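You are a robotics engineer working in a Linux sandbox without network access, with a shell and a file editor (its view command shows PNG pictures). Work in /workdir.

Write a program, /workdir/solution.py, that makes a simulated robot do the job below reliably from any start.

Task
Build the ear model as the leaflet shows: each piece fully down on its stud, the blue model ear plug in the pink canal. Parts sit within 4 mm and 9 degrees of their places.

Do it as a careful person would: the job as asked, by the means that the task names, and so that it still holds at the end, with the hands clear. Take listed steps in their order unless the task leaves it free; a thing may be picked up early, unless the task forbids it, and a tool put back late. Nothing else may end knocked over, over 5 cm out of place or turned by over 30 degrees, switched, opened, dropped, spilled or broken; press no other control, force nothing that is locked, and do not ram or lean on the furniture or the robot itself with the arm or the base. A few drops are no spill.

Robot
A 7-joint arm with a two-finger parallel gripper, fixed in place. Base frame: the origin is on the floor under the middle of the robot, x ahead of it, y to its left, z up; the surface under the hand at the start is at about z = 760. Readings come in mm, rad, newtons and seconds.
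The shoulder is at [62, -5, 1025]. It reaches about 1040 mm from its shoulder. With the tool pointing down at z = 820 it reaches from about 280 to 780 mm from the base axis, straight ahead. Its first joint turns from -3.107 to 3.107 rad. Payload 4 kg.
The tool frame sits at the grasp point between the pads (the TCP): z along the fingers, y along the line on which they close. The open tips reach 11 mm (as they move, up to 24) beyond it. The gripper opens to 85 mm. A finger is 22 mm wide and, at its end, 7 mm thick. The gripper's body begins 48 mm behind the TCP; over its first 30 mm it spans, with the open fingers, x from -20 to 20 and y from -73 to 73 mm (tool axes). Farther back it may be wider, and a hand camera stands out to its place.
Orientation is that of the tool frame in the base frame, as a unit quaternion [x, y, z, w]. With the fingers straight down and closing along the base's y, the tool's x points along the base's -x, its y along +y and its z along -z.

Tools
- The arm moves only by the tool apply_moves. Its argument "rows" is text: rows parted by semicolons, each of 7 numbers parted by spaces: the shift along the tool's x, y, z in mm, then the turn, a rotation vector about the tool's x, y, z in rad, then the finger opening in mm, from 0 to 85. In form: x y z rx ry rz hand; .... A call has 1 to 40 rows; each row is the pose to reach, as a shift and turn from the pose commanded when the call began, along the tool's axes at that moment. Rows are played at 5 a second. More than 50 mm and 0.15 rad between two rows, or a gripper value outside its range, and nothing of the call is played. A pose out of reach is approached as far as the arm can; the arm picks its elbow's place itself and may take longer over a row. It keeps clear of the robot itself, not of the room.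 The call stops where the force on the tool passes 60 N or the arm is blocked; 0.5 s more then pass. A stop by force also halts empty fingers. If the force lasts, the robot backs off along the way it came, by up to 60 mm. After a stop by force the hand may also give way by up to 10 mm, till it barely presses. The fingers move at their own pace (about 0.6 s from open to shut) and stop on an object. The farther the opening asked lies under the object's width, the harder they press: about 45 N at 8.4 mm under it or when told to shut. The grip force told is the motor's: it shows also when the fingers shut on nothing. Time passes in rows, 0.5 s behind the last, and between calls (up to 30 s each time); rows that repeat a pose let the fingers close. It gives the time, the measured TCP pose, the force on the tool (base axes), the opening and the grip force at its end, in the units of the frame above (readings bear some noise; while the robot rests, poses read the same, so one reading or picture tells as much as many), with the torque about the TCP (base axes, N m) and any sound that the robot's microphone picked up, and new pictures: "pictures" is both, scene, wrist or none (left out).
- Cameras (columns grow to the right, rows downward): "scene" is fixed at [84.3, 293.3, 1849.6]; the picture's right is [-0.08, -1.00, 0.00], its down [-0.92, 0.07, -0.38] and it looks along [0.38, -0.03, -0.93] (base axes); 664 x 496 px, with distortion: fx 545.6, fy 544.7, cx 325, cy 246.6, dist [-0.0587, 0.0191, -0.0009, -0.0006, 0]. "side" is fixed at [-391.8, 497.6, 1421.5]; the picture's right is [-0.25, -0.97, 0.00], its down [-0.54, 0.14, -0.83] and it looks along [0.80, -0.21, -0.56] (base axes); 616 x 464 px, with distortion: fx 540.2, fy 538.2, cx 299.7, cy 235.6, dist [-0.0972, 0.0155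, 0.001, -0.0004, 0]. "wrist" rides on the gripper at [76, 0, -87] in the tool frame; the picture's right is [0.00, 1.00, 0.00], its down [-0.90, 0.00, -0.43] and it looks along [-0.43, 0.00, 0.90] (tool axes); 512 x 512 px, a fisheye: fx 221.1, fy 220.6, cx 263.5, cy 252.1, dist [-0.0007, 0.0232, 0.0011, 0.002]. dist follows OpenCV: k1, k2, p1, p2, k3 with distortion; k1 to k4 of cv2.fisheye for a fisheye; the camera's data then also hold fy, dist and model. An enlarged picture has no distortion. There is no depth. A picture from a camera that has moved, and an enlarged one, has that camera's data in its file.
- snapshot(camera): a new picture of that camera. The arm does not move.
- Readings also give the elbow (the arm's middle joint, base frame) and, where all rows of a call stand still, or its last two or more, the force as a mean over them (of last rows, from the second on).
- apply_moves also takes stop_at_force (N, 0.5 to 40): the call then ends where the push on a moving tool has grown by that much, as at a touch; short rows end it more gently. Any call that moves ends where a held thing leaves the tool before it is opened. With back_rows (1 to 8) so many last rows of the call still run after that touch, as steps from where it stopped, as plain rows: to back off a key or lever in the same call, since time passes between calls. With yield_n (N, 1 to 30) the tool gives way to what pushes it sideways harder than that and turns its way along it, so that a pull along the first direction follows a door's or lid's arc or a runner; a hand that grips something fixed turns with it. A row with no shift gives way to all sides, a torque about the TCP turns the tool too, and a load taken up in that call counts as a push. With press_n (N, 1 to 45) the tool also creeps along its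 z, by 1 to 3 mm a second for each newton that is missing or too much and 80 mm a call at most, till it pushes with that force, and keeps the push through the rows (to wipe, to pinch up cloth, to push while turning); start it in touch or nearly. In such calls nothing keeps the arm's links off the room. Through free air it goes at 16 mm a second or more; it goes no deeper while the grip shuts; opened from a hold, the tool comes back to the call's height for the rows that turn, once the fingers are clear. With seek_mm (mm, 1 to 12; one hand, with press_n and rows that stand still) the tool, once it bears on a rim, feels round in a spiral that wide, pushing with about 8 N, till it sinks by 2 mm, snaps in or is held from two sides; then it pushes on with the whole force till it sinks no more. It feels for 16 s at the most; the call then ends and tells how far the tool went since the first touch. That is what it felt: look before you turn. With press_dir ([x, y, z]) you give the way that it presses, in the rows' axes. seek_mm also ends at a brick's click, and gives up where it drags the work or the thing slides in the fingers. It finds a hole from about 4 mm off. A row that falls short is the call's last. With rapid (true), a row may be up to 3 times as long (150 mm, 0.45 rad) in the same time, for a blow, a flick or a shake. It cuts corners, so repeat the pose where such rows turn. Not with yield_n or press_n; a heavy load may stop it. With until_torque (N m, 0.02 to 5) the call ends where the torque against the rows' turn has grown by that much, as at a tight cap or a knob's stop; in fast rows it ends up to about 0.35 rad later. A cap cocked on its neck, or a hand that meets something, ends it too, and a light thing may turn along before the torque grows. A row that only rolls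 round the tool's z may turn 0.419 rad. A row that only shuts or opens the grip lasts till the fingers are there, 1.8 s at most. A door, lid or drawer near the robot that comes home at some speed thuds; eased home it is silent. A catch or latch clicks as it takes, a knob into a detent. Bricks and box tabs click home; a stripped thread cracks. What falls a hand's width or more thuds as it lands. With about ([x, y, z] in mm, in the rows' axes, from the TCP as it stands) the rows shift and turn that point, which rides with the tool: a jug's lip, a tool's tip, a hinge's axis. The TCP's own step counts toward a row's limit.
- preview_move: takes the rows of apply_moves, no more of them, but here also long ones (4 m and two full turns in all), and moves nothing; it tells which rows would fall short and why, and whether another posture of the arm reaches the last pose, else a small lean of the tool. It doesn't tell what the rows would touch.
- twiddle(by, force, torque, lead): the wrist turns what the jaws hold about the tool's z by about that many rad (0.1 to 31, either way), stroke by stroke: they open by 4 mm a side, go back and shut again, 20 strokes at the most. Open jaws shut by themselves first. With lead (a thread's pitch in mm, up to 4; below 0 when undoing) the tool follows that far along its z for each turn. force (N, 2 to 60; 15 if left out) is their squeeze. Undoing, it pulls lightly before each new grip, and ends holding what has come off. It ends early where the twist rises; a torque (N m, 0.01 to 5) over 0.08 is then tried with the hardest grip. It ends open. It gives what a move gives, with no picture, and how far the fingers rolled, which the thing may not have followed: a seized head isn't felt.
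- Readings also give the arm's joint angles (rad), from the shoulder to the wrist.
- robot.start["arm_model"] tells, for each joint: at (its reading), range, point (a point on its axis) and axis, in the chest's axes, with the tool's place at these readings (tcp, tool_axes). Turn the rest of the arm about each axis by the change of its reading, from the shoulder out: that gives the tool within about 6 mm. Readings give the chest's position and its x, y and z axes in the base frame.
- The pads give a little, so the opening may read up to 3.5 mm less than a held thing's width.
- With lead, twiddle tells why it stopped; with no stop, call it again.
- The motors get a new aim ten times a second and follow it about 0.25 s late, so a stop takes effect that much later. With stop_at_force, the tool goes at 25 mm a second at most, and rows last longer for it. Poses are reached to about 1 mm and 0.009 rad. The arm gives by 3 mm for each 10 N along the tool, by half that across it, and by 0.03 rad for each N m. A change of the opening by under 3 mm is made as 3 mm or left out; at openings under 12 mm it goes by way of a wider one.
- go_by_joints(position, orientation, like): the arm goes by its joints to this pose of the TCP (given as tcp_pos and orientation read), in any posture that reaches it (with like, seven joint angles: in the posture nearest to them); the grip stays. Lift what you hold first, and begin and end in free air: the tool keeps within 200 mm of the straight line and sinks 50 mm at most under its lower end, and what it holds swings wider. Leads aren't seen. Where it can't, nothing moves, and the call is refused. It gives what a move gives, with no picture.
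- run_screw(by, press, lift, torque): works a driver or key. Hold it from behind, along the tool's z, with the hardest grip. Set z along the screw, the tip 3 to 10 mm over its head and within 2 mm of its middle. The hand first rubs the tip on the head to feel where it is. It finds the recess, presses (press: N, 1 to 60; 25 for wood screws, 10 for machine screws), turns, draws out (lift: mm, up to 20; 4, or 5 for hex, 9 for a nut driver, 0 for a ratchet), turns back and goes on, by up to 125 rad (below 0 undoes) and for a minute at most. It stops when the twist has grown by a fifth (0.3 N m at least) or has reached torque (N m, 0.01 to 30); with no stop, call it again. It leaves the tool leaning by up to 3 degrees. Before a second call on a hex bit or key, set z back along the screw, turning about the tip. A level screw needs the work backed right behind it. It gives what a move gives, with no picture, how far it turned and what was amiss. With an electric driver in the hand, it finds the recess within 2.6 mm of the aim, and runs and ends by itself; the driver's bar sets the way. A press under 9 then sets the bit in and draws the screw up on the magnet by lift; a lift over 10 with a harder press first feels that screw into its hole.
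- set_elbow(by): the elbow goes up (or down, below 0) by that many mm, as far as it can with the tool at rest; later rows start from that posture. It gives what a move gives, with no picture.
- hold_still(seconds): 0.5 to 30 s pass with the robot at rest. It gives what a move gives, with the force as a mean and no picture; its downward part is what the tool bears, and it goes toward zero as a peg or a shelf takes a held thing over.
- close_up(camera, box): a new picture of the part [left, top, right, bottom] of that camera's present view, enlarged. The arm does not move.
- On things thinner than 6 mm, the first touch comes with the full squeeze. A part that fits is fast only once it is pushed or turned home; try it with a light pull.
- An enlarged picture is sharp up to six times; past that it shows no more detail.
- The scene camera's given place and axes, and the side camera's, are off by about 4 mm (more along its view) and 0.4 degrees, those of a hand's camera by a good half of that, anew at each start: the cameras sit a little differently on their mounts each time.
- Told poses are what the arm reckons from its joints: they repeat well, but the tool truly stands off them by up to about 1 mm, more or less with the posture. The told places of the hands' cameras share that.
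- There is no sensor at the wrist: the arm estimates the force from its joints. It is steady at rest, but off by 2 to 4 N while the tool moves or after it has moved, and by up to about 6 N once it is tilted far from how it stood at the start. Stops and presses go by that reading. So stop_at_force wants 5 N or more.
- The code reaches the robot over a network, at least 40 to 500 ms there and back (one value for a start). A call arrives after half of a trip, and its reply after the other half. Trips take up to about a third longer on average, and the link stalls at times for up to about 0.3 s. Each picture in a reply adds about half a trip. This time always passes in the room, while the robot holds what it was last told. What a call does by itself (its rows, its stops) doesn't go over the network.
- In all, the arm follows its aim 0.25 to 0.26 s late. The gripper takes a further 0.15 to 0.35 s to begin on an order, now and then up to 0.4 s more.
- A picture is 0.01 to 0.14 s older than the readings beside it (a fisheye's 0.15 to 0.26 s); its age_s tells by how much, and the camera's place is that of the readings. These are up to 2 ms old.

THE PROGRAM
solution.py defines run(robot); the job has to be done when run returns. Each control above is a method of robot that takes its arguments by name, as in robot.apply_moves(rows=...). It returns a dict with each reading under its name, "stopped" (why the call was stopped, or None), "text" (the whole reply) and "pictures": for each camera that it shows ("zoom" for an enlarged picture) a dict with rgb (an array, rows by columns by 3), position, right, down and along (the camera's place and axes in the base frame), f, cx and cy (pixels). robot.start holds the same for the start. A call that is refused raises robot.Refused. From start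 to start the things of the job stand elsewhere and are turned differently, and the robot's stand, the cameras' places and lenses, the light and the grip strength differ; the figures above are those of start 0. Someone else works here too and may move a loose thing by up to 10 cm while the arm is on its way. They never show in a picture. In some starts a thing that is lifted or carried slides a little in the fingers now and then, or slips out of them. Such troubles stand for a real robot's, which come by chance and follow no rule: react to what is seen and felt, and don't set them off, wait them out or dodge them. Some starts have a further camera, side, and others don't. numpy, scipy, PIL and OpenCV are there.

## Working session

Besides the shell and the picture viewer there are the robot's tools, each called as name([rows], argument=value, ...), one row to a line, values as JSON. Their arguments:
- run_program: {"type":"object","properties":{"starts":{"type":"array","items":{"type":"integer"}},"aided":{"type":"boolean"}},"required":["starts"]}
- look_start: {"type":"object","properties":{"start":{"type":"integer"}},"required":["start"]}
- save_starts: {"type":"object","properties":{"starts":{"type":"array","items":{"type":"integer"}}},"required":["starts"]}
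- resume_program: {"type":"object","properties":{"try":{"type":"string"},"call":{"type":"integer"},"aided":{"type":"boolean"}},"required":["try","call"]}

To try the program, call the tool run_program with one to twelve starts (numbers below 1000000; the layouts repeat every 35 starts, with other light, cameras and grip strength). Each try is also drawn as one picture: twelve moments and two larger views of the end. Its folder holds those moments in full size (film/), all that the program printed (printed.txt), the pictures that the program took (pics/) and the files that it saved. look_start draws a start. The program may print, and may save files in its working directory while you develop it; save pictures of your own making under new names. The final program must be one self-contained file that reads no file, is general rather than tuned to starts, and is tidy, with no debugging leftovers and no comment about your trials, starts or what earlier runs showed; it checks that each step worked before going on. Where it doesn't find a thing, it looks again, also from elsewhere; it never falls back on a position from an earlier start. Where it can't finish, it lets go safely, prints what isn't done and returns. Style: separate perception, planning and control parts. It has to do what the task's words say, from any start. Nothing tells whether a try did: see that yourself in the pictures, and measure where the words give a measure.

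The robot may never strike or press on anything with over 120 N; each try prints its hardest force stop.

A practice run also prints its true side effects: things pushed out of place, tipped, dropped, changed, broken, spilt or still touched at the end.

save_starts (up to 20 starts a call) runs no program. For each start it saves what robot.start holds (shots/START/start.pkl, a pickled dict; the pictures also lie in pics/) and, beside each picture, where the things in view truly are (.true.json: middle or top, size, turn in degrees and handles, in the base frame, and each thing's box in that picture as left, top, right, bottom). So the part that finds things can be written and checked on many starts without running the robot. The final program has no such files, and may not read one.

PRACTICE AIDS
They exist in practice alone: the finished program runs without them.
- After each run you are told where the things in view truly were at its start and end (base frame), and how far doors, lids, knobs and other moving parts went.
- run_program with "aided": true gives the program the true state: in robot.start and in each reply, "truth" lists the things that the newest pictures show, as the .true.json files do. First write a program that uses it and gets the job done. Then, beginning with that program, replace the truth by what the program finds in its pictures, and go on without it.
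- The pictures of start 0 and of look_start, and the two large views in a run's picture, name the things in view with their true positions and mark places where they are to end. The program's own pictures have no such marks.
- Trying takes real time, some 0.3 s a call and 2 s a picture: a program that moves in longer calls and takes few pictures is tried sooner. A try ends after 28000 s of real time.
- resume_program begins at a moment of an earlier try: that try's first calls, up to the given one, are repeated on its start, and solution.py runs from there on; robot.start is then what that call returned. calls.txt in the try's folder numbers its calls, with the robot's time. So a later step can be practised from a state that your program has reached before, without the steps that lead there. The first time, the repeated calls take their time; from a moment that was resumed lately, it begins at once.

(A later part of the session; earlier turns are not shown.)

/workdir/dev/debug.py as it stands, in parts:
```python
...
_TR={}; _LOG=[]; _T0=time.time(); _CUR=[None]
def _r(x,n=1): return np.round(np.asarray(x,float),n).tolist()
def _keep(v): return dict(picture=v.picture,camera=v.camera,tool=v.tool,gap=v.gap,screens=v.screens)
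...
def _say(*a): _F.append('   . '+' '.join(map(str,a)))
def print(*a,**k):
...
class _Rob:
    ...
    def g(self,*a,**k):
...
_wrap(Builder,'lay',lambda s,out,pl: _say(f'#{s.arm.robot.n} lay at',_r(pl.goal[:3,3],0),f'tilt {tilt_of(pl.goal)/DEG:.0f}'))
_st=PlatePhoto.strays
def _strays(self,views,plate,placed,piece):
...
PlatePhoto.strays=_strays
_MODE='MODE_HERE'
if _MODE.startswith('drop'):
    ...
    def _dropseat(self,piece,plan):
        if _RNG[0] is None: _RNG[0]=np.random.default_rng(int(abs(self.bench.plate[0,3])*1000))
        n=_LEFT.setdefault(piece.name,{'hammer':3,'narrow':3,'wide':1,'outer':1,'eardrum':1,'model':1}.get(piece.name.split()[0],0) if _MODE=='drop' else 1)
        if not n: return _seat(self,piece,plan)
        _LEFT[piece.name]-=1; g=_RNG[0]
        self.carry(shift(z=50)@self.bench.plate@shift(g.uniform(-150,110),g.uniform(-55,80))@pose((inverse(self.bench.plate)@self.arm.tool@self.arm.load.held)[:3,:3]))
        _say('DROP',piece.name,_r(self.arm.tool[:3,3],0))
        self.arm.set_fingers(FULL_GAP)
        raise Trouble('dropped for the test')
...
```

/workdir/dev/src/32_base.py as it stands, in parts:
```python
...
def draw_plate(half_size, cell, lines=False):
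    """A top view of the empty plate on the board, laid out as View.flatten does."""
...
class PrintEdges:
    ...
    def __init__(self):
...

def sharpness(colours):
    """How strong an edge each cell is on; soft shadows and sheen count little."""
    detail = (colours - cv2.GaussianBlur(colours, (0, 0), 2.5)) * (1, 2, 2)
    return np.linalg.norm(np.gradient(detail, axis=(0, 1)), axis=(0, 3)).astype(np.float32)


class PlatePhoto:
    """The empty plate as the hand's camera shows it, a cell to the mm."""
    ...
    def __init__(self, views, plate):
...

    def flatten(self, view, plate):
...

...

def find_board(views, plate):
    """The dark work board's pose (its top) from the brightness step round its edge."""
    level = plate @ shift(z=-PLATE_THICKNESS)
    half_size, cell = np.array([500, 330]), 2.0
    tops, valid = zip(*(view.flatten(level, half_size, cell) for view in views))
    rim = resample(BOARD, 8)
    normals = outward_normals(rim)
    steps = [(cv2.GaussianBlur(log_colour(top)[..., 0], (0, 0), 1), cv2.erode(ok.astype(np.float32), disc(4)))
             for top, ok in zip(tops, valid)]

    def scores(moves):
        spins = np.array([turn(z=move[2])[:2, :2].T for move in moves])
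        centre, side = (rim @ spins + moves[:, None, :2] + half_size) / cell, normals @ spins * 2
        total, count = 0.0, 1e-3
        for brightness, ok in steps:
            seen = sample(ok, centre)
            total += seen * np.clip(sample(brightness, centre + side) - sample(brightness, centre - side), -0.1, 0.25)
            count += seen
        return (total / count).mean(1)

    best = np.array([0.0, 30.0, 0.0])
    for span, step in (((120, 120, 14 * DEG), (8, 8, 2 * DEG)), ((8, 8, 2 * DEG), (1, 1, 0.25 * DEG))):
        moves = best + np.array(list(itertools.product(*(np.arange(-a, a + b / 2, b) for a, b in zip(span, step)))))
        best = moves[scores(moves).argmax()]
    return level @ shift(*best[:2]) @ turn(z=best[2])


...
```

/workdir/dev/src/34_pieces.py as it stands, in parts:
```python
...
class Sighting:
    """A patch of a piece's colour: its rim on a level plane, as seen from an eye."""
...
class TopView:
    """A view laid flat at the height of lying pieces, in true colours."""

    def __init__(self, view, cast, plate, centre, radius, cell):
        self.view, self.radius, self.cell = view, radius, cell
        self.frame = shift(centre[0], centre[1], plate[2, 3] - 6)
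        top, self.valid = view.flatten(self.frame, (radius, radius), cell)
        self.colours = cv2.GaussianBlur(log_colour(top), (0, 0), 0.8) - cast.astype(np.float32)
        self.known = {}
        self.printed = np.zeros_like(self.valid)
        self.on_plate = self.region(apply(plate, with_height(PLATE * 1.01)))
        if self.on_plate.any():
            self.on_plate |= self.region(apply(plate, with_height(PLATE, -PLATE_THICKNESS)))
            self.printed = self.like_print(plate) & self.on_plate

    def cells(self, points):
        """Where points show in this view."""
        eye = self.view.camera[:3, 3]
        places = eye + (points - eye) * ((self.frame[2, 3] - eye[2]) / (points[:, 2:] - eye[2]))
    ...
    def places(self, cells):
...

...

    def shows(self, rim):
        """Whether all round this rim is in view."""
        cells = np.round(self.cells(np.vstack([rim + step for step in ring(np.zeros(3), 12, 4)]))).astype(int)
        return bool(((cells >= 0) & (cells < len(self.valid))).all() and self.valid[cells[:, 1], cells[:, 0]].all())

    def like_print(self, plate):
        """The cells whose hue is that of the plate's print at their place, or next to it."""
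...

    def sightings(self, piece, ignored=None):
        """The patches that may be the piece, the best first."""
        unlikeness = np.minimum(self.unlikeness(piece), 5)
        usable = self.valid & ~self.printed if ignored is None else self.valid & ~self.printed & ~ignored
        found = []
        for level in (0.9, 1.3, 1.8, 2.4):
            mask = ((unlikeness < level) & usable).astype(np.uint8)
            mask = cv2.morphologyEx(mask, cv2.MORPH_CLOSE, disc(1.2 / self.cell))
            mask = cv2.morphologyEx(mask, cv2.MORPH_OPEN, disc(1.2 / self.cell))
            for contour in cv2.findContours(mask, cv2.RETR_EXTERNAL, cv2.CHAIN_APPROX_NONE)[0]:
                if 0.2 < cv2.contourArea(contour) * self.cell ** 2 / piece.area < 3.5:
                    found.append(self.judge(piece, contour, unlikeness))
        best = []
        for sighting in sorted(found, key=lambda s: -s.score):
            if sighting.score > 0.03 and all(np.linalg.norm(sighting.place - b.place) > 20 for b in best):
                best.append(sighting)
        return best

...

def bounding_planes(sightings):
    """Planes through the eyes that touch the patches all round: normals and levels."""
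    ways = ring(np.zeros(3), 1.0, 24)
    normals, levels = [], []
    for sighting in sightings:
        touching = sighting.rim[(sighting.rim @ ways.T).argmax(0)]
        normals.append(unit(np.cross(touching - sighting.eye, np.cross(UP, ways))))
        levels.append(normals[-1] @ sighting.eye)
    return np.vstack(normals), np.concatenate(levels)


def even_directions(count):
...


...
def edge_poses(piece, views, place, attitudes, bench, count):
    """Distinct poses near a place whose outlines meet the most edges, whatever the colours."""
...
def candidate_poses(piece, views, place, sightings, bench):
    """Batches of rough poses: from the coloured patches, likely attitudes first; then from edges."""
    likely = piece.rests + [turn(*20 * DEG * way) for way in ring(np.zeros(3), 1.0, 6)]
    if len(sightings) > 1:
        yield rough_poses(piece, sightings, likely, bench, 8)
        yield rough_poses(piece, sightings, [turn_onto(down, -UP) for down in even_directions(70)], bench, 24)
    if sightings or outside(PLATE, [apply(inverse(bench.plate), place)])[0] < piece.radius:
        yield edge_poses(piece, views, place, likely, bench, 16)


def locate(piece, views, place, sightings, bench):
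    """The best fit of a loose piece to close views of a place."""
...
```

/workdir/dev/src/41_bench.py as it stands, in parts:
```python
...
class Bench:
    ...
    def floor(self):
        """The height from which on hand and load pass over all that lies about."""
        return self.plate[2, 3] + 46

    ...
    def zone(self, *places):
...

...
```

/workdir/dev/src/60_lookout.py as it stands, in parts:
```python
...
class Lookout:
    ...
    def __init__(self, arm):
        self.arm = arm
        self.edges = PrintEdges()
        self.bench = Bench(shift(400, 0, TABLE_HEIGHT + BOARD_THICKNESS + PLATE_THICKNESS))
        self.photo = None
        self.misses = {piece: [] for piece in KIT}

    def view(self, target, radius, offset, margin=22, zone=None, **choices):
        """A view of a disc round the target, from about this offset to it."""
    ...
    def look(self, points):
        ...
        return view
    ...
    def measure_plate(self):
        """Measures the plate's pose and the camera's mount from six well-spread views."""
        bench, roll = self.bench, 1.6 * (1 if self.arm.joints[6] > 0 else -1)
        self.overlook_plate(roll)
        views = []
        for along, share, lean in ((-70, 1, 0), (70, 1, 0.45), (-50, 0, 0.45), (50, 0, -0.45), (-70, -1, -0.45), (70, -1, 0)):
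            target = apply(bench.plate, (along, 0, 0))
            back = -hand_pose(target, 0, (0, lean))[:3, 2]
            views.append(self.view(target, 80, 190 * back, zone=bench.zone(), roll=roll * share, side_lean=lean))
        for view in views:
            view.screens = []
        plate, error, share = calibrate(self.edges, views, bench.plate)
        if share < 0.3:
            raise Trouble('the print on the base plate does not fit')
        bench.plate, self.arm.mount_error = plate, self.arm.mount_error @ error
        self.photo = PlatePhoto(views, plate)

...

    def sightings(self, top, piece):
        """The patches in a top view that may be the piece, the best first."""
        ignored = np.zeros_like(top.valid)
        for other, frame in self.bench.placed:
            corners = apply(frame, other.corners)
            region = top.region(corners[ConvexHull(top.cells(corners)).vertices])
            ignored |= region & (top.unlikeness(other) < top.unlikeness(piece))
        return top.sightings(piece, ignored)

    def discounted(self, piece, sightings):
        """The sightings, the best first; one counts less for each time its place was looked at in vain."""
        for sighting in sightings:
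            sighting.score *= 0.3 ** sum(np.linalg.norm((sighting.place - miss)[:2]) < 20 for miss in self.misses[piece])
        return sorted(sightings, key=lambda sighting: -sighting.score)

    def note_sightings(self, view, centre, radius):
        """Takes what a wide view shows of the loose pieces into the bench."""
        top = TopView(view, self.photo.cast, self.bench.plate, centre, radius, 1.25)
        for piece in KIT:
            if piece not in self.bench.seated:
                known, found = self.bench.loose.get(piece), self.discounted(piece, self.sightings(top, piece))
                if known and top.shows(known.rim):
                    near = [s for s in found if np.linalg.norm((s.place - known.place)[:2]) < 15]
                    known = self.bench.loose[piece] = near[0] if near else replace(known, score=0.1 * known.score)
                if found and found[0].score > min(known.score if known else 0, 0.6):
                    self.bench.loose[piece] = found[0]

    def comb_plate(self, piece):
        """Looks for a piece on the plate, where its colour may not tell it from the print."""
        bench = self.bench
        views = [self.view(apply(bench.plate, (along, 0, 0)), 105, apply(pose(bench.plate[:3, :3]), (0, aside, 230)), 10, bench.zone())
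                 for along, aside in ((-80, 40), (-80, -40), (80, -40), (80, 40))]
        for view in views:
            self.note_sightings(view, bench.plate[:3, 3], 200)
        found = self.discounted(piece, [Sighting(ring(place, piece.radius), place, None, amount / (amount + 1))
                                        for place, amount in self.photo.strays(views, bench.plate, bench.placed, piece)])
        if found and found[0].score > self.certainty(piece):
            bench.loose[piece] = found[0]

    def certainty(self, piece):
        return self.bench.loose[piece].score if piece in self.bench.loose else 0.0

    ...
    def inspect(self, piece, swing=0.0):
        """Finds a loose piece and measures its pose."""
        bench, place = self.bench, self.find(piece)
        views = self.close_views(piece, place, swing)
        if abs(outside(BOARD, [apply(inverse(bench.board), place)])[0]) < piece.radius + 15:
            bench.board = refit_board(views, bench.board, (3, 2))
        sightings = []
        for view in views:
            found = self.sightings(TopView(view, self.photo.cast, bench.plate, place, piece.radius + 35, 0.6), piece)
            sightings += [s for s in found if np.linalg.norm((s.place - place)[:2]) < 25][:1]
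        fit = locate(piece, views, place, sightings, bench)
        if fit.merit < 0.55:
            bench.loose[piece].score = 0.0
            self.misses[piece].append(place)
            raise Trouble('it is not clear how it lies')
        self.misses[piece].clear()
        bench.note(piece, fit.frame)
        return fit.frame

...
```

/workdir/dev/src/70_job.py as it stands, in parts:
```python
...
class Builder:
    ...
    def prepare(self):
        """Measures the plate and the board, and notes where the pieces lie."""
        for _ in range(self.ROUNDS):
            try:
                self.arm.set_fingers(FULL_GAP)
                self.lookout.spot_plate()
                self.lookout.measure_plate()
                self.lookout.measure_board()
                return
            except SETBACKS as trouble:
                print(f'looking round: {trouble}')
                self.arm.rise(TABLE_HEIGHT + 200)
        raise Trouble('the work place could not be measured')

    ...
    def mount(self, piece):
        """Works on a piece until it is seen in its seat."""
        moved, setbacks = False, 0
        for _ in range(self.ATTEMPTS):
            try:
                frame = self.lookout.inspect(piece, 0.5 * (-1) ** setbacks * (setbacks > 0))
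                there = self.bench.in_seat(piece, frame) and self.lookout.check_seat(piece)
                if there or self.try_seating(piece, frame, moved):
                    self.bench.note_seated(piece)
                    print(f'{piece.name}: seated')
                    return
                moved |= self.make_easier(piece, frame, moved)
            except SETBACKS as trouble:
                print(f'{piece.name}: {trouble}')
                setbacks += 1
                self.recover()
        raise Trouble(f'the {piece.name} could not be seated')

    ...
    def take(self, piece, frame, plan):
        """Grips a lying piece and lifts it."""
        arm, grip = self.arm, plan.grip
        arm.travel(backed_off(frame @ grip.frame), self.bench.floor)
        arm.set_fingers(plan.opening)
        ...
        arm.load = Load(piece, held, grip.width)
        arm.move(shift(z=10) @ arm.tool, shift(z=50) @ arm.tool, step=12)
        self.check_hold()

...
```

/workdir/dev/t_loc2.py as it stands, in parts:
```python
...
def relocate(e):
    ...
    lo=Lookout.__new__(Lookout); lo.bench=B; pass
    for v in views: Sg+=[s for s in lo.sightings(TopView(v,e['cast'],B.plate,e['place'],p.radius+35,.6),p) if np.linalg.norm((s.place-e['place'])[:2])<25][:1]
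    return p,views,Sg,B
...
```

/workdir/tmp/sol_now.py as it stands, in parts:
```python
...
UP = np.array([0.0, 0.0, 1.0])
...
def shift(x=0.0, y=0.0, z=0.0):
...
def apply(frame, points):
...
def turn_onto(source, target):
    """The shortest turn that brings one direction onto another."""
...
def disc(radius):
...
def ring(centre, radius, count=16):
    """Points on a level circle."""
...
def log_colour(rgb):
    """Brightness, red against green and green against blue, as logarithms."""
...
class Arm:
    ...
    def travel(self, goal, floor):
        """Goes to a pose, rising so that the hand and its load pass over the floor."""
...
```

```bash
cd /workdir && f(){ grep -E "DROP|strays|locate|STOP|take|lay at|feel|^[a-z]" | grep -v "dropped for" | sed -E 's/^   \. //; s/sight \[[^]]*\]//; s/ (bone|piece)//; s/ t=[0-9]+//; s/\.0([],])/\1/g; s/strays .*\)\] /strays /' | cut -c1-115; }; awk '/DROP narrow/{f=1} f' runs/018_start118/dbg.txt | f | head -16; echo; awk '/DROP narrow/{f=1} f' runs/018_start121/dbg.txt | f | grep -v "feel\|lay at" | awk '/DROP model/{c=1} c&&c++>4{exit} {print}' | head -70
```

```text
DROP narrow canal [436, 218, 858]
L76 strays ([412, 194, 798], 93)
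#613 L77 locate narrow canal 0.65 at [416, 203, 800] tilt 93  | truth d[0.5, 0.4, 1] tilt 93/93 dyaw 0.5
#622 take w 28.0 gap 28.8 open 44 lean 10 cost 10.1 goal tilt 36
#624 feel left [-0.1, -0.1, 4.9] F [0.6, -4.1, 1.7] stopped in row 11: the force on the tool
#627 lay at [495, 328, 778] tilt 36
narrow canal: laid on the board for a better grip
#637 L79 locate narrow canal 0.74 at [494, 327, 768] tilt 0  | truth d[-0.4, 0.4, -0.1] tilt 0/0 dyaw 0.2
#648 take w 35.2 gap 35.2 open 51 lean 0 cost 2.4 goal tilt 0
DROP narrow canal [310, 230, 858]
#662 L82 locate narrow canal 0.73 at [290, 154, 764] tilt 16  | truth d[0.7, -0.1, -0.2] tilt 16/15 dyaw 0.2
#673 take w 35.0 gap 34.8 open 51 lean 8 cost 3.2 goal tilt 0
#675 feel left [0.1, 0.8, 5] F [0.4, -1.1, 0.3] stopped in row 11: the force on the tool
#678 lay at [560, 90, 768] tilt 0
narrow canal: laid on the board for a better grip
#686 L84 locate narrow canal 0.77 at [560, 91, 768] tilt 0  | truth d[0, -0.2, -0.2] tilt 0/0 dyaw 0.5

DROP narrow canal [483, 320, 859]
#727 L92 locate narrow canal 0.71 at [516, 334, 786] tilt 95  | truth d[-0.2, -1.2, 0.6] tilt 95/93 dyaw 0.1
#736 take w 28.1 gap 29.2 open 44 lean 17 cost 8.4 goal tilt 20
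narrow canal: laid on the board for a better grip
#753 L94 locate narrow canal 0.78 at [536, 354, 767] tilt 0  | truth d[0.3, 0.4, -0.7] tilt 0/0 dyaw 0.2
#759 take w 35.2 gap 35.2 open 51 lean 0 cost 2.4 goal tilt 0
STOP 760 apply_moves stopped in row 13: the held thing left the tool; the commanded pose is now the measured one [3
narrow canal: a move ended early (stopped in row 13: the held thing left the tool; the commanded pose is now the me
#772 L97 locate narrow canal 0.70 at [322, 346, 787] tilt 179  | truth d[0, 0.1, 1] tilt 179/180 dyaw -0.7
#781 take w 35.3 gap 35.2 open 51 lean 31 cost 15.6 goal tilt 92
narrow canal: laid on the board for a better grip
#796 L99 locate narrow canal 0.74 at [522, 374, 784] tilt 90  | truth d[-0, -0.4, -0.2] tilt 90/90 dyaw -1.0
#805 take w 35.3 gap 35.2 open 51 lean 17 cost 8.9 goal tilt 24
narrow canal: laid on the board for a better grip
#820 L101 locate narrow canal 0.71 at [533, 358, 767] tilt 0  | truth d[0.9, -0.8, -1.5] tilt 0/0 dyaw 0.2
#829 take w 35.2 gap 35.2 open 51 lean 0 cost 2.4 goal tilt 0
DROP narrow canal [460, 215, 858]
L104 strays ([443, 186, 791], 0)
#851 L105 locate narrow canal 0.27 at [519, 84, 781] tilt 0  | truth d[78.9, -100, -0.8] tilt 0/0 dyaw -27.3
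narrow canal: it is not clear how it lies
L107 strays ([443, 186, 791], 0)
#871 L108 locate narrow canal 0.68 at [442, 182, 782] tilt 0  | truth d[-0.2, -0.5, -0.5] tilt 0/0 dyaw 0.0
#882 take w 28.1 gap 28.8 open 44 lean 6 cost 4.5 goal tilt 0
narrow canal: laid on the board for a better grip
#895 L110 locate narrow canal 0.77 at [578, 34, 768] tilt 5  | truth d[0.4, -0.4, -0.5] tilt 5/0 dyaw -0.5
#904 take w 35.2 gap 35.2 open 51 lean 3 cost 1.9 goal tilt 0
narrow canal: laid on the board for a better grip
#919 L112 locate narrow canal 0.78 at [580, 14, 768] tilt 0  | truth d[0.2, -0.5, -0.6] tilt 0/0 dyaw 0.7
#928 take w 35.2 gap 35.2 open 51 lean 0 cost 2.5 goal tilt 0
narrow canal: seated
#959 L118 locate wide canal 0.83 at [286, 383, 768] tilt 0  | truth d[0.6, -0.5, -0.5] tilt 0/0 dyaw -179.5
#970 take w 42.0 gap 41.5 open 58 lean 0 cost 1.0 goal tilt 0
DROP wide canal [526, 277, 858]
#986 L121 locate wide canal 0.78 at [526, 277, 782] tilt 0  | truth d[0.2, 0.3, 0.3] tilt 0/0 dyaw 179.9
#997 take w 42.0 gap 41.5 open 58 lean 0 cost 1.5 goal tilt 0
wide canal: seated
#1026 L127 locate outer ear 0.79 at [378, 444, 767] tilt 0  | truth d[-0.1, -0.6, 0.3] tilt 0/0 dyaw -0.0
#1035 take w 52.0 gap 52.0 open 68 lean 0 cost 4.5 goal tilt 0
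DROP outer ear [567, 274, 856]
#1053 L130 locate outer ear 0.80 at [573, 284, 777] tilt 8  | truth d[0.5, -0.1, -0] tilt 8/8 dyaw 0.3
#1062 take w 52.0 gap 52.0 open 68 lean 4 cost 1.7 goal tilt 0
outer ear: laid on the board for a better grip
#1077 L132 locate outer ear 0.75 at [360, 435, 767] tilt 0  | truth d[0.2, 0.4, 0.3] tilt 0/0 dyaw -0.3
#1086 take w 52.0 gap 52.0 open 68 lean 0 cost 4.5 goal tilt 0
outer ear: seated
#1116 L138 locate model ear plug 0.79 at [347, 622, 761] tilt 0  | truth d[0.8, -0.5, 0.2] tilt 0/0 dyaw 0.0
#1127 take w 19.0 gap 18.8 open 35 lean 0 cost 3.5 goal tilt 0
DROP model ear plug [420, 232, 868]
L141 strays ([332, 305, 9], 0)
#1149 L142 locate model ear plug 0.29 at [537, 78, 792] tilt 92  | truth d[200.4, -219.4, 783.1] tilt 92/0 dyaw -42
model ear plug: it is not clear how it lies
```

```bash
cd /workdir && python - <<'EOF'
def sub(path, old, new):
    s=open(path).read(); assert s.count(old)==1,(path,old,s.count(old)); open(path,'w').write(s.replace(old,new))
Bs='dev/src/32_base.py'
s=open(Bs).read(); a=s.index('def sharpness'); b=s.index('def find_board')
s=s[:a]+'''def colour_cast(views, plate):
    """What the light and the camera add to a true colour, judged by the plate's print."""
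    half_size = np.array([160, 84])
    printed = log_colour(draw_plate(half_size, 2.0))
    tops = [view.flatten(plate, half_size, 2.0) for view in views]
    return np.median(np.vstack([(log_colour(top) - printed)[valid] for top, valid in tops]), axis=0)


'''+s[b:]
open(Bs,'w').write(s)
P='dev/src/34_pieces.py'
sub(P,'''    def __init__(self, view, cast, plate, centre, radius, cell):
        self.view, self.radius, self.cell = view, radius, cell
''','''    def __init__(self, view, cast, bench, centre, radius, cell):
        self.view, self.radius, self.cell = view, radius, cell
        plate = bench.plate
''')
sub(P,'''            self.printed = self.like_print(plate) & self.on_plate
''','''            self.printed = self.like_print(plate) & self.on_plate
        self.seated = [(piece, self.spots(apply(frame, piece.surface))) for piece, frame in bench.placed]
        for _, spots in self.seated:
            self.printed &= cv2.erode(spots, disc(1.5 / cell)) == 0
''')
sub(P,'''    def shows(self, rim):''','''    def spots(self, points):
        """The cells that a thing covers, given by points all over it."""
        cells = np.round(self.cells(points)).astype(int)
        cells = cells[((cells >= 0) & (cells < len(self.valid))).all(1)]
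        mask = np.zeros(self.valid.shape, np.uint8)
        mask[cells[:, 1], cells[:, 0]] = 1
        return cv2.morphologyEx(mask, cv2.MORPH_CLOSE, disc(1 / self.cell))

    def shows(self, rim):''')
sub(P,'''    def sightings(self, piece, ignored=None):
        """The patches that may be the piece, the best first."""
        unlikeness = np.minimum(self.unlikeness(piece), 5)
        usable = self.valid & ~self.printed if ignored is None else self.valid & ~self.printed & ~ignored
''','''    def sightings(self, piece):
        """The patches that may be the piece, the best first."""
        unlikeness = np.minimum(self.unlikeness(piece), 5)
        usable = self.valid & ~self.printed
        for other, spots in self.seated:
            if spots.any():
                usable &= ~((cv2.dilate(spots, disc(2.5 / self.cell)) > 0) & (self.unlikeness(other) < unlikeness))
''')
sub(P,'''def bounding_planes''','''def strays(before, now, piece):
    """Sightings of whatever has come onto the plate between two top views from one place."""
    valid = before.valid & now.valid & now.on_plate
    colours = now.colours - np.median((now.colours - before.colours)[valid], axis=0)
    excess = np.maximum(colours - cv2.dilate(before.colours, disc(1)), cv2.erode(before.colours, disc(1)) - colours)
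    change = np.clip((excess / (0.08, 0.04, 0.04)).max(-1) - 0.6, 0, 1) * valid
    change = cv2.morphologyEx(change.astype(np.float32), cv2.MORPH_OPEN, disc(1))
    window = disc(piece.radius / now.cell).astype(np.float32)
    cells = np.stack(np.indices(change.shape)[::-1], -1)
    found = []
    for _ in range(3):
        _, amount, _, peak = cv2.minMaxLoc(cv2.filter2D(change, -1, window, borderType=cv2.BORDER_CONSTANT))
        share = amount * now.cell ** 2 / piece.area
        near = np.linalg.norm(cells - peak, axis=2) * now.cell < piece.radius + 8
        if share > 0.08:
            place = now.places(np.average(cells[near], axis=0, weights=change[near]))[0]
            found.append(Sighting(ring(place, piece.radius), place, now.view.camera[:3, 3], share / (share + 0.5)))
        change[near] = 0
    return found


def bounding_planes''')
sub(P,'''        yield edge_poses(piece, views, place, likely, bench, 16)
''','''        yield edge_poses(piece, views, place, likely, bench, 16)
        if bench.seated:
            yield edge_poses(piece, views, place, [turn_onto(down, -UP) for down in even_directions(40)], bench, 24)
''')
L='dev/src/60_lookout.py'
s=open(L).read()
s=s.replace("self.photo = None","self.cast = self.model_view = None").replace("self.photo = PlatePhoto(views, plate)","self.cast = colour_cast(views, plate)")
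a=s.index('    def sightings(self, top'); b=s.index('    def discounted'); s=s[:a]+'''    def top_view(self, view, centre, radius, cell):
        return TopView(view, self.cast, self.bench, centre, radius, cell)

'''+s[b:]
s=s.replace("TopView(view, self.photo.cast, self.bench.plate, centre, radius, 1.25)","self.top_view(view, centre, radius, 1.25)").replace("self.sightings(top, piece)","top.sightings(piece)")
s=s.replace("self.sightings(TopView(view, self.photo.cast, bench.plate, place, piece.radius + 35, 0.6), piece)","self.top_view(view, place, piece.radius + 35, 0.6).sightings(piece)")
a=s.index('    def comb_plate'); b=s.index('    def certainty'); s=s[:a]+'''    def remember_model(self):
        """Keeps a view of the model as it now stands."""
        self.model_view = self.view(self.bench.plate[:3, 3], 170, 370 * UP, 10, self.bench.zone())

    def comb_plate(self, piece):
        """Looks for a piece by what has changed on the plate; its colour may be that of the print."""
        bench, centre = self.bench, self.bench.plate[:3, 3]
        self.arm.travel(self.model_view.tool, bench.floor)
        views = (self.model_view, self.look(ring(centre, 180)))
        found = self.discounted(piece, strays(*(self.top_view(view, centre, 190, 1.0) for view in views), piece))
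        if found and found[0].score > self.certainty(piece):
            bench.loose[piece] = found[0]

'''+s[b:]
open(L,'w').write(s)
J='dev/src/70_job.py'
sub(J,"                self.lookout.measure_plate()\n","                self.lookout.measure_plate()\n                self.lookout.remember_model()\n")
sub(J,"                    print(f'{piece.name}: seated')\n","                    print(f'{piece.name}: seated')\n                    self.lookout.remember_model()\n")
sub('dev/src/41_bench.py',"self.plate[2, 3] + 46","self.plate[2, 3] + 38")
sub(J,"shift(z=50) @ arm.tool, step=12","shift(z=40) @ arm.tool, step=12")
D='dev/debug.py'
s=open(D).read(); a=s.index('_st=PlatePhoto'); b=s.index("_MODE='MODE_HERE'")
s=s[:a]+'''_st=strays
def strays(before,now,piece):
    out=_st(before,now,piece); t=_TR.get(piece.name); b=_CUR[0].bench
    _LOG.append(dict(tag='strays',piece=piece.name,views=[_keep(before.view),_keep(now.view)],plate=b.plate,seated=[p.name for p in b.seated],truth=t))
    _say(f'L{len(_LOG)-1} strays',[(_r(s.place[:2],0),_r(s.score,2)) for s in out],t and (t['centre'],t['tilt'])); return out
'''+s[b:]
s=s.replace("photo.cast","cast").replace("g.uniform(-150,110),g.uniform(-55,80)","g.uniform(-150,110),g.uniform(-25,80)").replace("shift(z=50)@self.bench.plate","shift(z=39)@self.bench.plate")
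open(D,'w').write(s)
s=open('dev/t_loc2.py').read().replace("lo.sightings(TopView(v,e['cast'],B.plate,e['place'],p.radius+35,.6),p)","TopView(v,e['cast'],B,e['place'],p.radius+35,.6).sightings(p)"); open('dev/t_loc2.py','w').write(s)
EOF
MODE=drop python dev/build.py dev/debug.py; grep -n "photo" dev/src/*.py; rm -f tmp/a.png; OMP_NUM_THREADS=1 python dev/t_loc2.py 'runs/018*' 'e["truth"] and np.linalg.norm((e["place"]-e["truth"]["centre"])[:2])<25 and e["shares"]<0.7' | cut -c5-
```

```text
2563 lines
Still running in the background as job /tmp/bash_jobs.1000/419673bac282 (pid 4373).
```

View /workdir/tmp/a.png

```text
The path /workdir/tmp/a.png does not exist. Please provide a valid path.
```

```bash
cd /workdir; ls; ls dev dev/src; wc -l dev/src/*; cat /tmp/bash_jobs.1000/419673bac282/stdout | tail -40; cat /tmp/bash_jobs.1000/419673bac282/rc; ps aux | grep t_loc2 | head
```

```text
dev
pics
runs
shots
solution.py
start0
tmp
dev:
__pycache__
ba.py
build.py
collect.py
data.py
debug.py
export.py
lib0.py
model.py
model2.py
mont.py
mosaic.py
ortho.py
outl.py
seg.py
src
t_base.py
t_loc.py
t_loc2.py
t_plan.py
t_right.py
t_sight.py
t_stray.py

dev/src:
10_geometry.py
20_kit.py
21_kit_data.py
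25_hand.py
30_view.py
32_base.py
34_pieces.py
40_reach.py
41_bench.py
42_grips.py
50_arm.py
60_lookout.py
70_job.py
   170 dev/src/10_geometry.py
   141 dev/src/20_kit.py
   112 dev/src/21_kit_data.py
    59 dev/src/25_hand.py
   242 dev/src/30_view.py
   203 dev/src/32_base.py
   303 dev/src/34_pieces.py
   131 dev/src/40_reach.py
   140 dev/src/41_bench.py
   348 dev/src/42_grips.py
   167 dev/src/50_arm.py
   223 dev/src/60_lookout.py
   222 dev/src/70_job.py
  2461 total
2563 lines
agent     4407  0.0  0.0   4320  2648 ?        S    20:03   0:00 grep t_loc2cat: /tmp/bash_jobs.1000/419673bac282/rc: No such file or directory
```

```bash
cd /workdir; kill -- -$(cat /tmp/bash_jobs.1000/419673bac282/pid); cat dev/src/10_geometry.py dev/src/20_kit.py dev/src/25_hand.py; cut -c1-200 dev/src/21_kit_data.py | head -30
```

```text
"""Builds the ear model: finds each piece, grips it and seats it on its stud.

Parts of this file: geometry helpers, descriptions of the kit and the hand,
perception, planning, control, and the job itself. Units are mm, rad and N.
Poses are 4 x 4 matrices in the robot's base frame unless said otherwise.
"""
import itertools
import string
from dataclasses import dataclass, replace
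from functools import cache, cached_property

import cv2
import numpy as np
from scipy import ndimage
from scipy.optimize import least_squares
from scipy.spatial import ConvexHull, QhullError, cKDTree
from scipy.spatial.transform import Rotation

# ======================================================================
# Geometry helpers
# ======================================================================

DEG = np.pi / 180
UP = np.array([0.0, 0.0, 1.0])


def pose(rotation=np.eye(3), position=(0, 0, 0)):
    matrix = np.eye(4)
    matrix[:3, :3] = rotation
    matrix[:3, 3] = position
    return matrix


def shift(x=0.0, y=0.0, z=0.0):
    return pose(position=(x, y, z))


def turn(x=0.0, y=0.0, z=0.0):
    """The pose that turns by this rotation vector."""
    return pose(cv2.Rodrigues(np.array([x, y, z], float))[0])


def twist(vector):
    """The pose made of a shift (first three numbers) and a turn (last three)."""
    return shift(*vector[:3]) @ turn(*vector[3:])


def inverse(frame):
    return pose(frame[:3, :3].T, -frame[:3, :3].T @ frame[:3, 3])


def apply(frame, points):
    return np.asarray(points) @ frame[:3, :3].T + frame[:3, 3]


def rotation_vector(frame):
    return Rotation.from_matrix(frame[:3, :3]).as_rotvec()


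def difference(first, second):
    """Distance and angle between two poses."""
    relative = inverse(first) @ second
    return np.linalg.norm(relative[:3, 3]), np.linalg.norm(rotation_vector(relative))


def tilt_of(frame):
    return np.arccos(np.clip(frame[2, 2], -1, 1))


def yaw_of(frame):
    return np.arctan2(frame[1, 0] - frame[0, 1], frame[0, 0] + frame[1, 1])


def unit(vectors):
    return vectors / (np.linalg.norm(vectors, axis=-1, keepdims=True) + 1e-12)


def wrap(angle):
    return (angle + np.pi) % (2 * np.pi) - np.pi


def turn_onto(source, target):
    """The shortest turn that brings one direction onto another."""
    axis = np.cross(source, target)
    angle = np.arctan2(np.linalg.norm(axis), np.dot(source, target))
    if np.linalg.norm(axis) < 1e-9:
        axis = np.cross(source, np.roll(source, 1) * (1, -1, 2))
    return turn(*unit(axis) * angle)


def with_height(points, z=0.0):
    return np.column_stack([points, np.broadcast_to(z, len(points))])


def resample(polygon, step):
    """Evenly spaced points round a closed polygon."""
    closed = np.vstack([polygon, polygon[:1]])
    length = np.r_[0, np.cumsum(np.linalg.norm(np.diff(closed, axis=0), axis=1))]
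    at = np.linspace(0, length[-1], max(8, int(length[-1] / step)), endpoint=False)
    return np.column_stack([np.interp(at, length, closed[:, k]) for k in (0, 1)])


def outward_normals(polygon, span=1):
    tangent = np.roll(polygon, -span, 0) - np.roll(polygon, span, 0)
    following = np.roll(polygon, -1, 0)
    area = np.sum(polygon[:, 0] * following[:, 1] - polygon[:, 1] * following[:, 0])
    return unit(tangent[:, ::-1] * (1, -1)) * np.sign(area)


def rectangle(x0, y0, x1, y1):
    return np.array([(x0, y0), (x1, y0), (x1, y1), (x0, y1)], float)


def polygon_from(text):
    return np.array(text.replace(',', ' ').split(), float).reshape(-1, 2)


def sample(image, pixels):
    """Image values at fractional (column, row) places, given as a 2-D array."""
    pixels = pixels.astype(np.float32)
    return cv2.remap(image, pixels[..., 0], pixels[..., 1], cv2.INTER_LINEAR,
                     borderMode=cv2.BORDER_REPLICATE)


def disc(radius):
    size = 2 * max(1, int(round(radius))) + 1
    return cv2.getStructuringElement(cv2.MORPH_ELLIPSE, (size, size))


def largest_contour(mask):
    contours = cv2.findContours(mask.astype(np.uint8), cv2.RETR_EXTERNAL,
                                cv2.CHAIN_APPROX_NONE)[0]
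    return max(contours, key=len)[:, 0].astype(float)


def outside(polygon, points):
    """How far each point lies outside a polygon; below zero within it."""
    contour = polygon.astype(np.float32)
    return -np.array([cv2.pointPolygonTest(contour, (float(p[0]), float(p[1])), True) for p in points])


def grid_within(polygon, step):
    axes = [np.arange(low, high, step) for low, high in zip(polygon.min(0), polygon.max(0))]
    grid = np.stack(np.meshgrid(*axes), -1).reshape(-1, 2)
    return grid[outside(polygon, grid) < 0]


def ring(centre, radius, count=16):
    """Points on a level circle."""
    angles = np.arange(count) * 2 * np.pi / count
    return centre + radius * with_height(np.column_stack([np.cos(angles), np.sin(angles)]))


def behind_boxes(frame, boxes, eye, points):
    """Which points are hidden from an eye by boxes, given by low and high corners in a frame."""
    origin = apply(inverse(frame), eye)
    way = apply(inverse(frame), points) - origin
    way[np.abs(way) < 1e-9] = 1e-9
    hidden = np.zeros(len(points), bool)
    for low, high in boxes:
        first, second = (low - origin) / way, (high - origin) / way
        enter = np.minimum(first, second).max(1)
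        hidden |= (enter < np.maximum(first, second).min(1)) & (enter > 0) & (enter < 1)
    return hidden


def box_distances(boxes, points):
    """Each point's distance from the nearest box; below zero inside one."""
    excess = np.maximum(boxes[:, None, 0] - points, points - boxes[:, None, 1])
    return (np.linalg.norm(np.maximum(excess, 0), axis=2) + np.minimum(excess.max(2), 0)).min(0)


# ======================================================================
# The kit. The model frame lies on the base plate, at its middle: x runs
# from the outer ear to the nerve, y away from the label.
# ======================================================================

PLATE = rectangle(-160, -83, 160, 83)
PLATE_THICKNESS = 14.0
BOARD = rectangle(-335, -150, 335, 150)
BOARD_THICKNESS = 8.0
STUD = rectangle(-4, -2.5, 4, 2.5)
STUD_HEIGHT = 6.0
RELIEF_SYMBOLS = string.digits + string.ascii_uppercase + string.ascii_lowercase


class Piece:
    """A piece, in a frame at the mouth of its socket that has the model's axes once seated.

    The outline is its footprint. The relief is the height of its top on an even grid
    over the outline's bounds: a word for each row, a symbol for each 0.3 mm above 9 mm.
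    """

    def __init__(self, name, colour, seat, stud_angle, rounding, outline, relief):
        self.name = name
        self.colour = np.array(colour, float)
        self.seat = shift(*seat)
        self.socket = apply(turn(z=stud_angle * DEG), with_height(STUD))
        self.rounding = rounding
        self.outline = polygon_from(outline)
        self.relief = 9 + 0.3 * np.array([[RELIEF_SYMBOLS.index(symbol) for symbol in row]
                                          for row in relief.split()])
        self.area = cv2.contourArea(self.outline.astype(np.float32))
        self.length = 2 * cv2.minEnclosingCircle(self.outline.astype(np.float32))[1]
        self.spacing = 0.9 if self.length > 100 else 0.5

    def top(self, places, inset):
        """Height of the top at places that lie so far inside the outline."""
        cells = (places - self.outline.min(0)) / np.ptp(self.outline, axis=0)
        height = ndimage.map_coordinates(self.relief.T, (cells * (np.array(self.relief.T.shape) - 1)).T,
                                         order=1, mode='nearest')
        short = np.maximum(self.rounding - inset, 0)
        return height - self.rounding + np.sqrt(self.rounding ** 2 - short ** 2)

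    def skin(self, step):
        """Points all over the piece, about this far apart."""
        rim, inner = resample(self.outline, step), grid_within(self.outline, step)
        rings = [rim - outward_normals(rim) * inset for inset in (0.1, 0.35, 0.8) if inset > step / 6]
        upper = np.vstack([*rings, inner])
        wall = self.top(rim, 0)
        return np.vstack([with_height(upper, self.top(upper, -outside(self.outline, upper))),
                          *(with_height(rim, wall * share)
                            for share in np.linspace(0, 1, int(wall.max() / step) + 2)),
                          with_height(inner)])

    @cached_property
    def surface(self):
        return self.skin(self.spacing)

    @cached_property
    def cloud(self):
        return self.skin(3 * self.spacing)

    @cached_property
    def stud(self):
        """Points on the stud that takes this piece, in the model frame."""
        rim = resample(self.socket[:, :2], 1.0)
        return apply(self.seat, np.vstack([with_height(rim, STUD_HEIGHT * share) for share in (0.5, 1)]))

    @cached_property
    def hull(self):
        return ConvexHull(self.cloud)

    @cached_property
    def corners(self):
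        return self.cloud[self.hull.vertices]

    @cached_property
    def footprint(self):
        """The half planes of the outline's convex hull."""
        return ConvexHull(self.outline).equations

    @cached_property
    def middle(self):
        """The centre of mass."""
        inner = grid_within(self.outline, 1.0)
        height = self.top(inner, -outside(self.outline, inner))
        return np.average(with_height(inner, height / 2), axis=0, weights=height)

    @cached_property
    def radius(self):
        return np.linalg.norm(self.corners - self.middle, axis=1).max()

    @cached_property
    def rests(self):
        """The turns in which the piece can lie still on a flat top; upright comes first."""
        arms = self.corners - self.middle
        rocked = np.array([(turn(z=angle) @ turn(x=6 * DEG))[:3, :3] @ -UP
                           for angle in np.arange(0, 360, 30) * DEG])
        rests = [np.eye(4)]
        faces = self.hull.equations
        feet = self.middle - faces[:, :3] * (faces @ [*self.middle, 1])[:, None]
        for down in faces[(feet @ faces[:, :3].T + faces[:, 3]).max(1) < 0.01, :3]:
            if all(apply(rest, down)[2] > -np.cos(14 * DEG) for rest in rests):
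                rest = turn_onto(down, -UP)
                if (apply(rest, arms) @ rocked.T).max(0).min() > (arms @ down).max():
                    rests.append(rest)
        return rests


def lying(piece, attitude, level):
    """The pose of a piece with this attitude that just touches a level top, over the origin."""
    corners = apply(attitude, piece.corners)
    return shift(*-apply(attitude, piece.middle)[:2], level - corners[:, 2].min()) @ attitude


def outline_on_plate(piece, margin=0.0):
    rim = resample(piece.outline, 0.5)
    return rim + margin * outward_normals(rim, 2) + piece.seat[:2, 3]


def rounded_rectangle(x0, y0, x1, y1, radius):
    centres = np.repeat(rectangle(x0 + radius, y0 + radius, x1 - radius, y1 - radius), 5, axis=0)
    angles = np.pi + np.add.outer(np.arange(4), np.linspace(0, 1, 5)).ravel() * np.pi / 2
    return centres + radius * np.column_stack([np.cos(angles), np.sin(angles)])


# What is printed on the plate, from the lowest layer up. Each place of a piece is printed too.
BOARD_COLOUR, PLATE_COLOUR = (80, 62, 48), (232, 226, 218)
PLACE_COLOUR, LINE_COLOUR = (218, 204, 178), (135, 108, 85)
PRINT = {
    'bone': ((205, 182, 138), polygon_from('''
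        155,-71.7 150,-76 144.5,-78.1 21,-78 -25,-74.6 -69,-68.1 -91,-61.5 -98.8,-48.7 -92.8,70.7
        -89.5,75.6 55,77.7 144.5,77.7 150,75.6 155,71.4''')),
    'band': ((215, 172, 113), rounded_rectangle(-92.8, -62.1, -73.8, 73.8, 4)),
    'cavity': ((190, 138, 122), polygon_from('''
        49.8,51.9 53.9,49.4 57.9,45.7 61.8,41.2 67.6,27.8 68,22.2 59.3,-3.6 43.6,-23.4 39,-27
        20,-28.5 17,-27 12.3,-23.5 10.3,-21 7,4 8,12 2.5,17.5 -0.3,22.5 -1.9,28.4 -1.9,34.9
        -0.8,39.6 2.4,45.9 7,50.7 11.3,53.5 17.6,55.7 30.5,56.1 37.8,55.7 45,53.7''')),
    'label': ((32, 60, 88), rounded_rectangle(-67.1, -73, 19.1, -54.9, 3.2)),
}


# ======================================================================
# The hand, in the tool frame
# ======================================================================

FULL_GAP = 85.0
PAD_HALF_WIDTH = 11.0
PAD_LENGTH = 37.5
POINTING_DOWN = pose(np.diag([-1.0, 1.0, -1.0]))
CAMERA_MOUNT = pose(np.array([[0, -0.9027, -0.4303], [1, 0, 0], [0, -0.4303, 0.9027]]),
                    (75.65, 0, -86.9))
WIDEST_SIGHT = 58 * DEG     # an enlarged picture's corners must stay this near the camera's axis
WRIST_BOXES = np.array([
    [(60, -16, -116), (97, 16, -80)],       # camera
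    [(-57, -18, -121), (-30, 18, -81)],     # cable block
    [(30, -49, -161), (77, 49, -138)],      # wrist's sensor head
    [(-46, -46, -370), (46, 46, -100)],     # flange and wrist
], float)


def tip_reach(gap):
    """How far the finger tips stand beyond the TCP; they swing on links."""
    return np.sqrt(57.15 ** 2 - (gap / 2 - 5.3) ** 2) - 32.7


def gripper_boxes(gap):
    """Low and high corners of both pads, pad holders and knuckles, and of the palm."""
    inner, tip = gap / 2, tip_reach(gap)
    right = np.array([
        [(-PAD_HALF_WIDTH, inner, tip - PAD_LENGTH), (PAD_HALF_WIDTH, inner + 7, tip)],
        [(-7.5, inner + 7, tip - 45), (7.5, inner + 13.5, tip - 6)],
        [(-18, inner + 0.5, tip - 70), (18, inner + 32, tip - 39)],
    ])
    left = right * (1, -1, 1)
    left[:, :, 1] = left[:, ::-1, 1]
    return np.vstack([right, left, [[(-20, -45, -100), (20, 45, -48)]]])


def box_corners(boxes):
    picks = np.array(list(itertools.product((0, 1), repeat=3)))
    return boxes[:, picks, np.arange(3)].reshape(-1, 3)


def hand_boxes(gap):
    return np.vstack([gripper_boxes(gap), WRIST_BOXES])


def padded_boxes(gap):
    """The hand's boxes with a safety margin round the camera and the wrist."""
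    return np.vstack([gripper_boxes(gap), WRIST_BOXES + [[-6.0], [6.0]]])


def hand_corners(gap):
    return box_corners(hand_boxes(gap))


def behind_hand(tool, gap, eye, points):
    return behind_boxes(tool, gripper_boxes(gap) + [[-0.5], [0.5]], eye, points)


# The pieces in the leaflet's order of assembly.
KIT = [
    Piece('cochlea', colour=(186, 83, 71), seat=(101, -26, 0), stud_angle=0,
          rounding=3, outline='''
        -15.3,23.5 -16.4,22.7 -17.7,21.0 -18.1,19.7 -18.6,10.8 -18.9,9.3 -18.9,6.1 -19.2,4.5
        -19.2,3.0 -17.6,-0.6 -17.6,-3.0 -17.0,-6.1 -16.2,-8.3 -14.7,-11.0 -12.3,-14.0 -10.0,-16.1
        -6.6,-18.0 -3.7,-19.0 -0.6,-19.6 2.5,-19.6 4.8,-19.2 7.8,-18.3 11.2,-16.4 14.2,-14.0
        16.6,-10.9 18.0,-8.2 18.8,-6.0 19.4,-2.9 19.4,0.1 18.8,3.9 18.0,6.1 16.2,9.5 14.2,11.9
        12.5,13.4 9.9,15.2 6.3,16.7 2.5,17.5 0.2,17.5 -3.7,16.9 -6.0,16.1 -7.3,16.3 -8.0,17.4
        -8.1,19.9 -8.3,20.6 -9.4,22.4 -10.5,23.3 -11.8,23.9 -13.9,24.0''', relief='''
        UOIFFHHGIMS OLJMRTSNIJM JJPYbccYPIH GNWcgihfXMF GQZeknmjcPG GQZflonkdPH GOYdikkhYMH
        HLUZbeeZQJI IIOSSTSNJIM IHIJJJJJKOT JHHIJJKNRWa KJIKMPRVZdg'''),
    Piece('balance organ', colour=(58, 123, 123), seat=(86, 19, 0), stud_angle=90,
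          rounding=3, outline='''
        15.8,48.8 15.1,49.0 12.2,48.8 10.9,48.4 9.0,47.1 6.5,44.3 3.4,38.6 2.6,37.9 1.5,37.6
        0.3,37.8 -0.5,38.5 -1.4,39.9 -3.5,42.1 -4.7,42.8 -7.6,43.6 -10.6,43.6 -13.6,42.8
        -16.4,41.7 -19.0,40.0 -20.0,39.0 -21.4,37.1 -22.6,34.4 -23.4,30.6 -23.5,25.1 -23.4,22.7
        -23.1,20.4 -22.0,15.8 -20.3,12.4 -18.5,9.9 -15.3,6.4 -13.4,4.7 -12.9,3.9 -12.7,2.8
        -13.8,-1.2 -14.1,-4.2 -13.6,-7.2 -12.5,-10.0 -11.7,-11.2 -10.1,-12.9 -8.3,-14.2 -5.6,-15.5
        -3.3,-15.9 -0.3,-15.8 1.9,-15.3 3.9,-14.3 6.3,-12.5 8.2,-10.2 9.5,-7.4 10.2,-4.3 10.7,-3.3
        11.4,-2.7 14.3,-1.0 19.5,1.4 21.9,2.1 28.9,3.5 31.7,4.7 34.0,6.5 35.3,8.3 35.9,9.7
        36.3,11.1 36.5,14.1 36.3,16.3 35.2,19.1 33.8,20.7 32.6,21.6 30.6,22.4 27.4,22.9 26.4,23.4
        25.7,24.2 25.4,25.3 26.7,30.1 27.1,33.1 26.9,36.9 25.8,39.8 24.2,42.4 21.7,45.4 18.6,47.7''', relief='''
        QMGFIHINRTUV OKKUXSJKORST MINYbXNKLNPQ KHMXZXSOMLMN IJOVXWVUSROK HNUVVVVUVVTL HTWVVUUTTUTL
        IUWVUUTSQONJ JUVUTTTSPNMM ITUTQQTTRONP JPSSONTUSNNQ LKLNLLQTPKNR OMLMMLKLJKOS'''),
    Piece('throat tube', colour=(157, 92, 66), seat=(53, -53, 0), stud_angle=-42,
          rounding=3, outline='''
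        -31.8,34.2 -32.8,32.5 -32.9,30.4 -32.7,29.1 -26.7,19.8 -22.1,13.2 -18.2,8.3 -11.7,1.2
```

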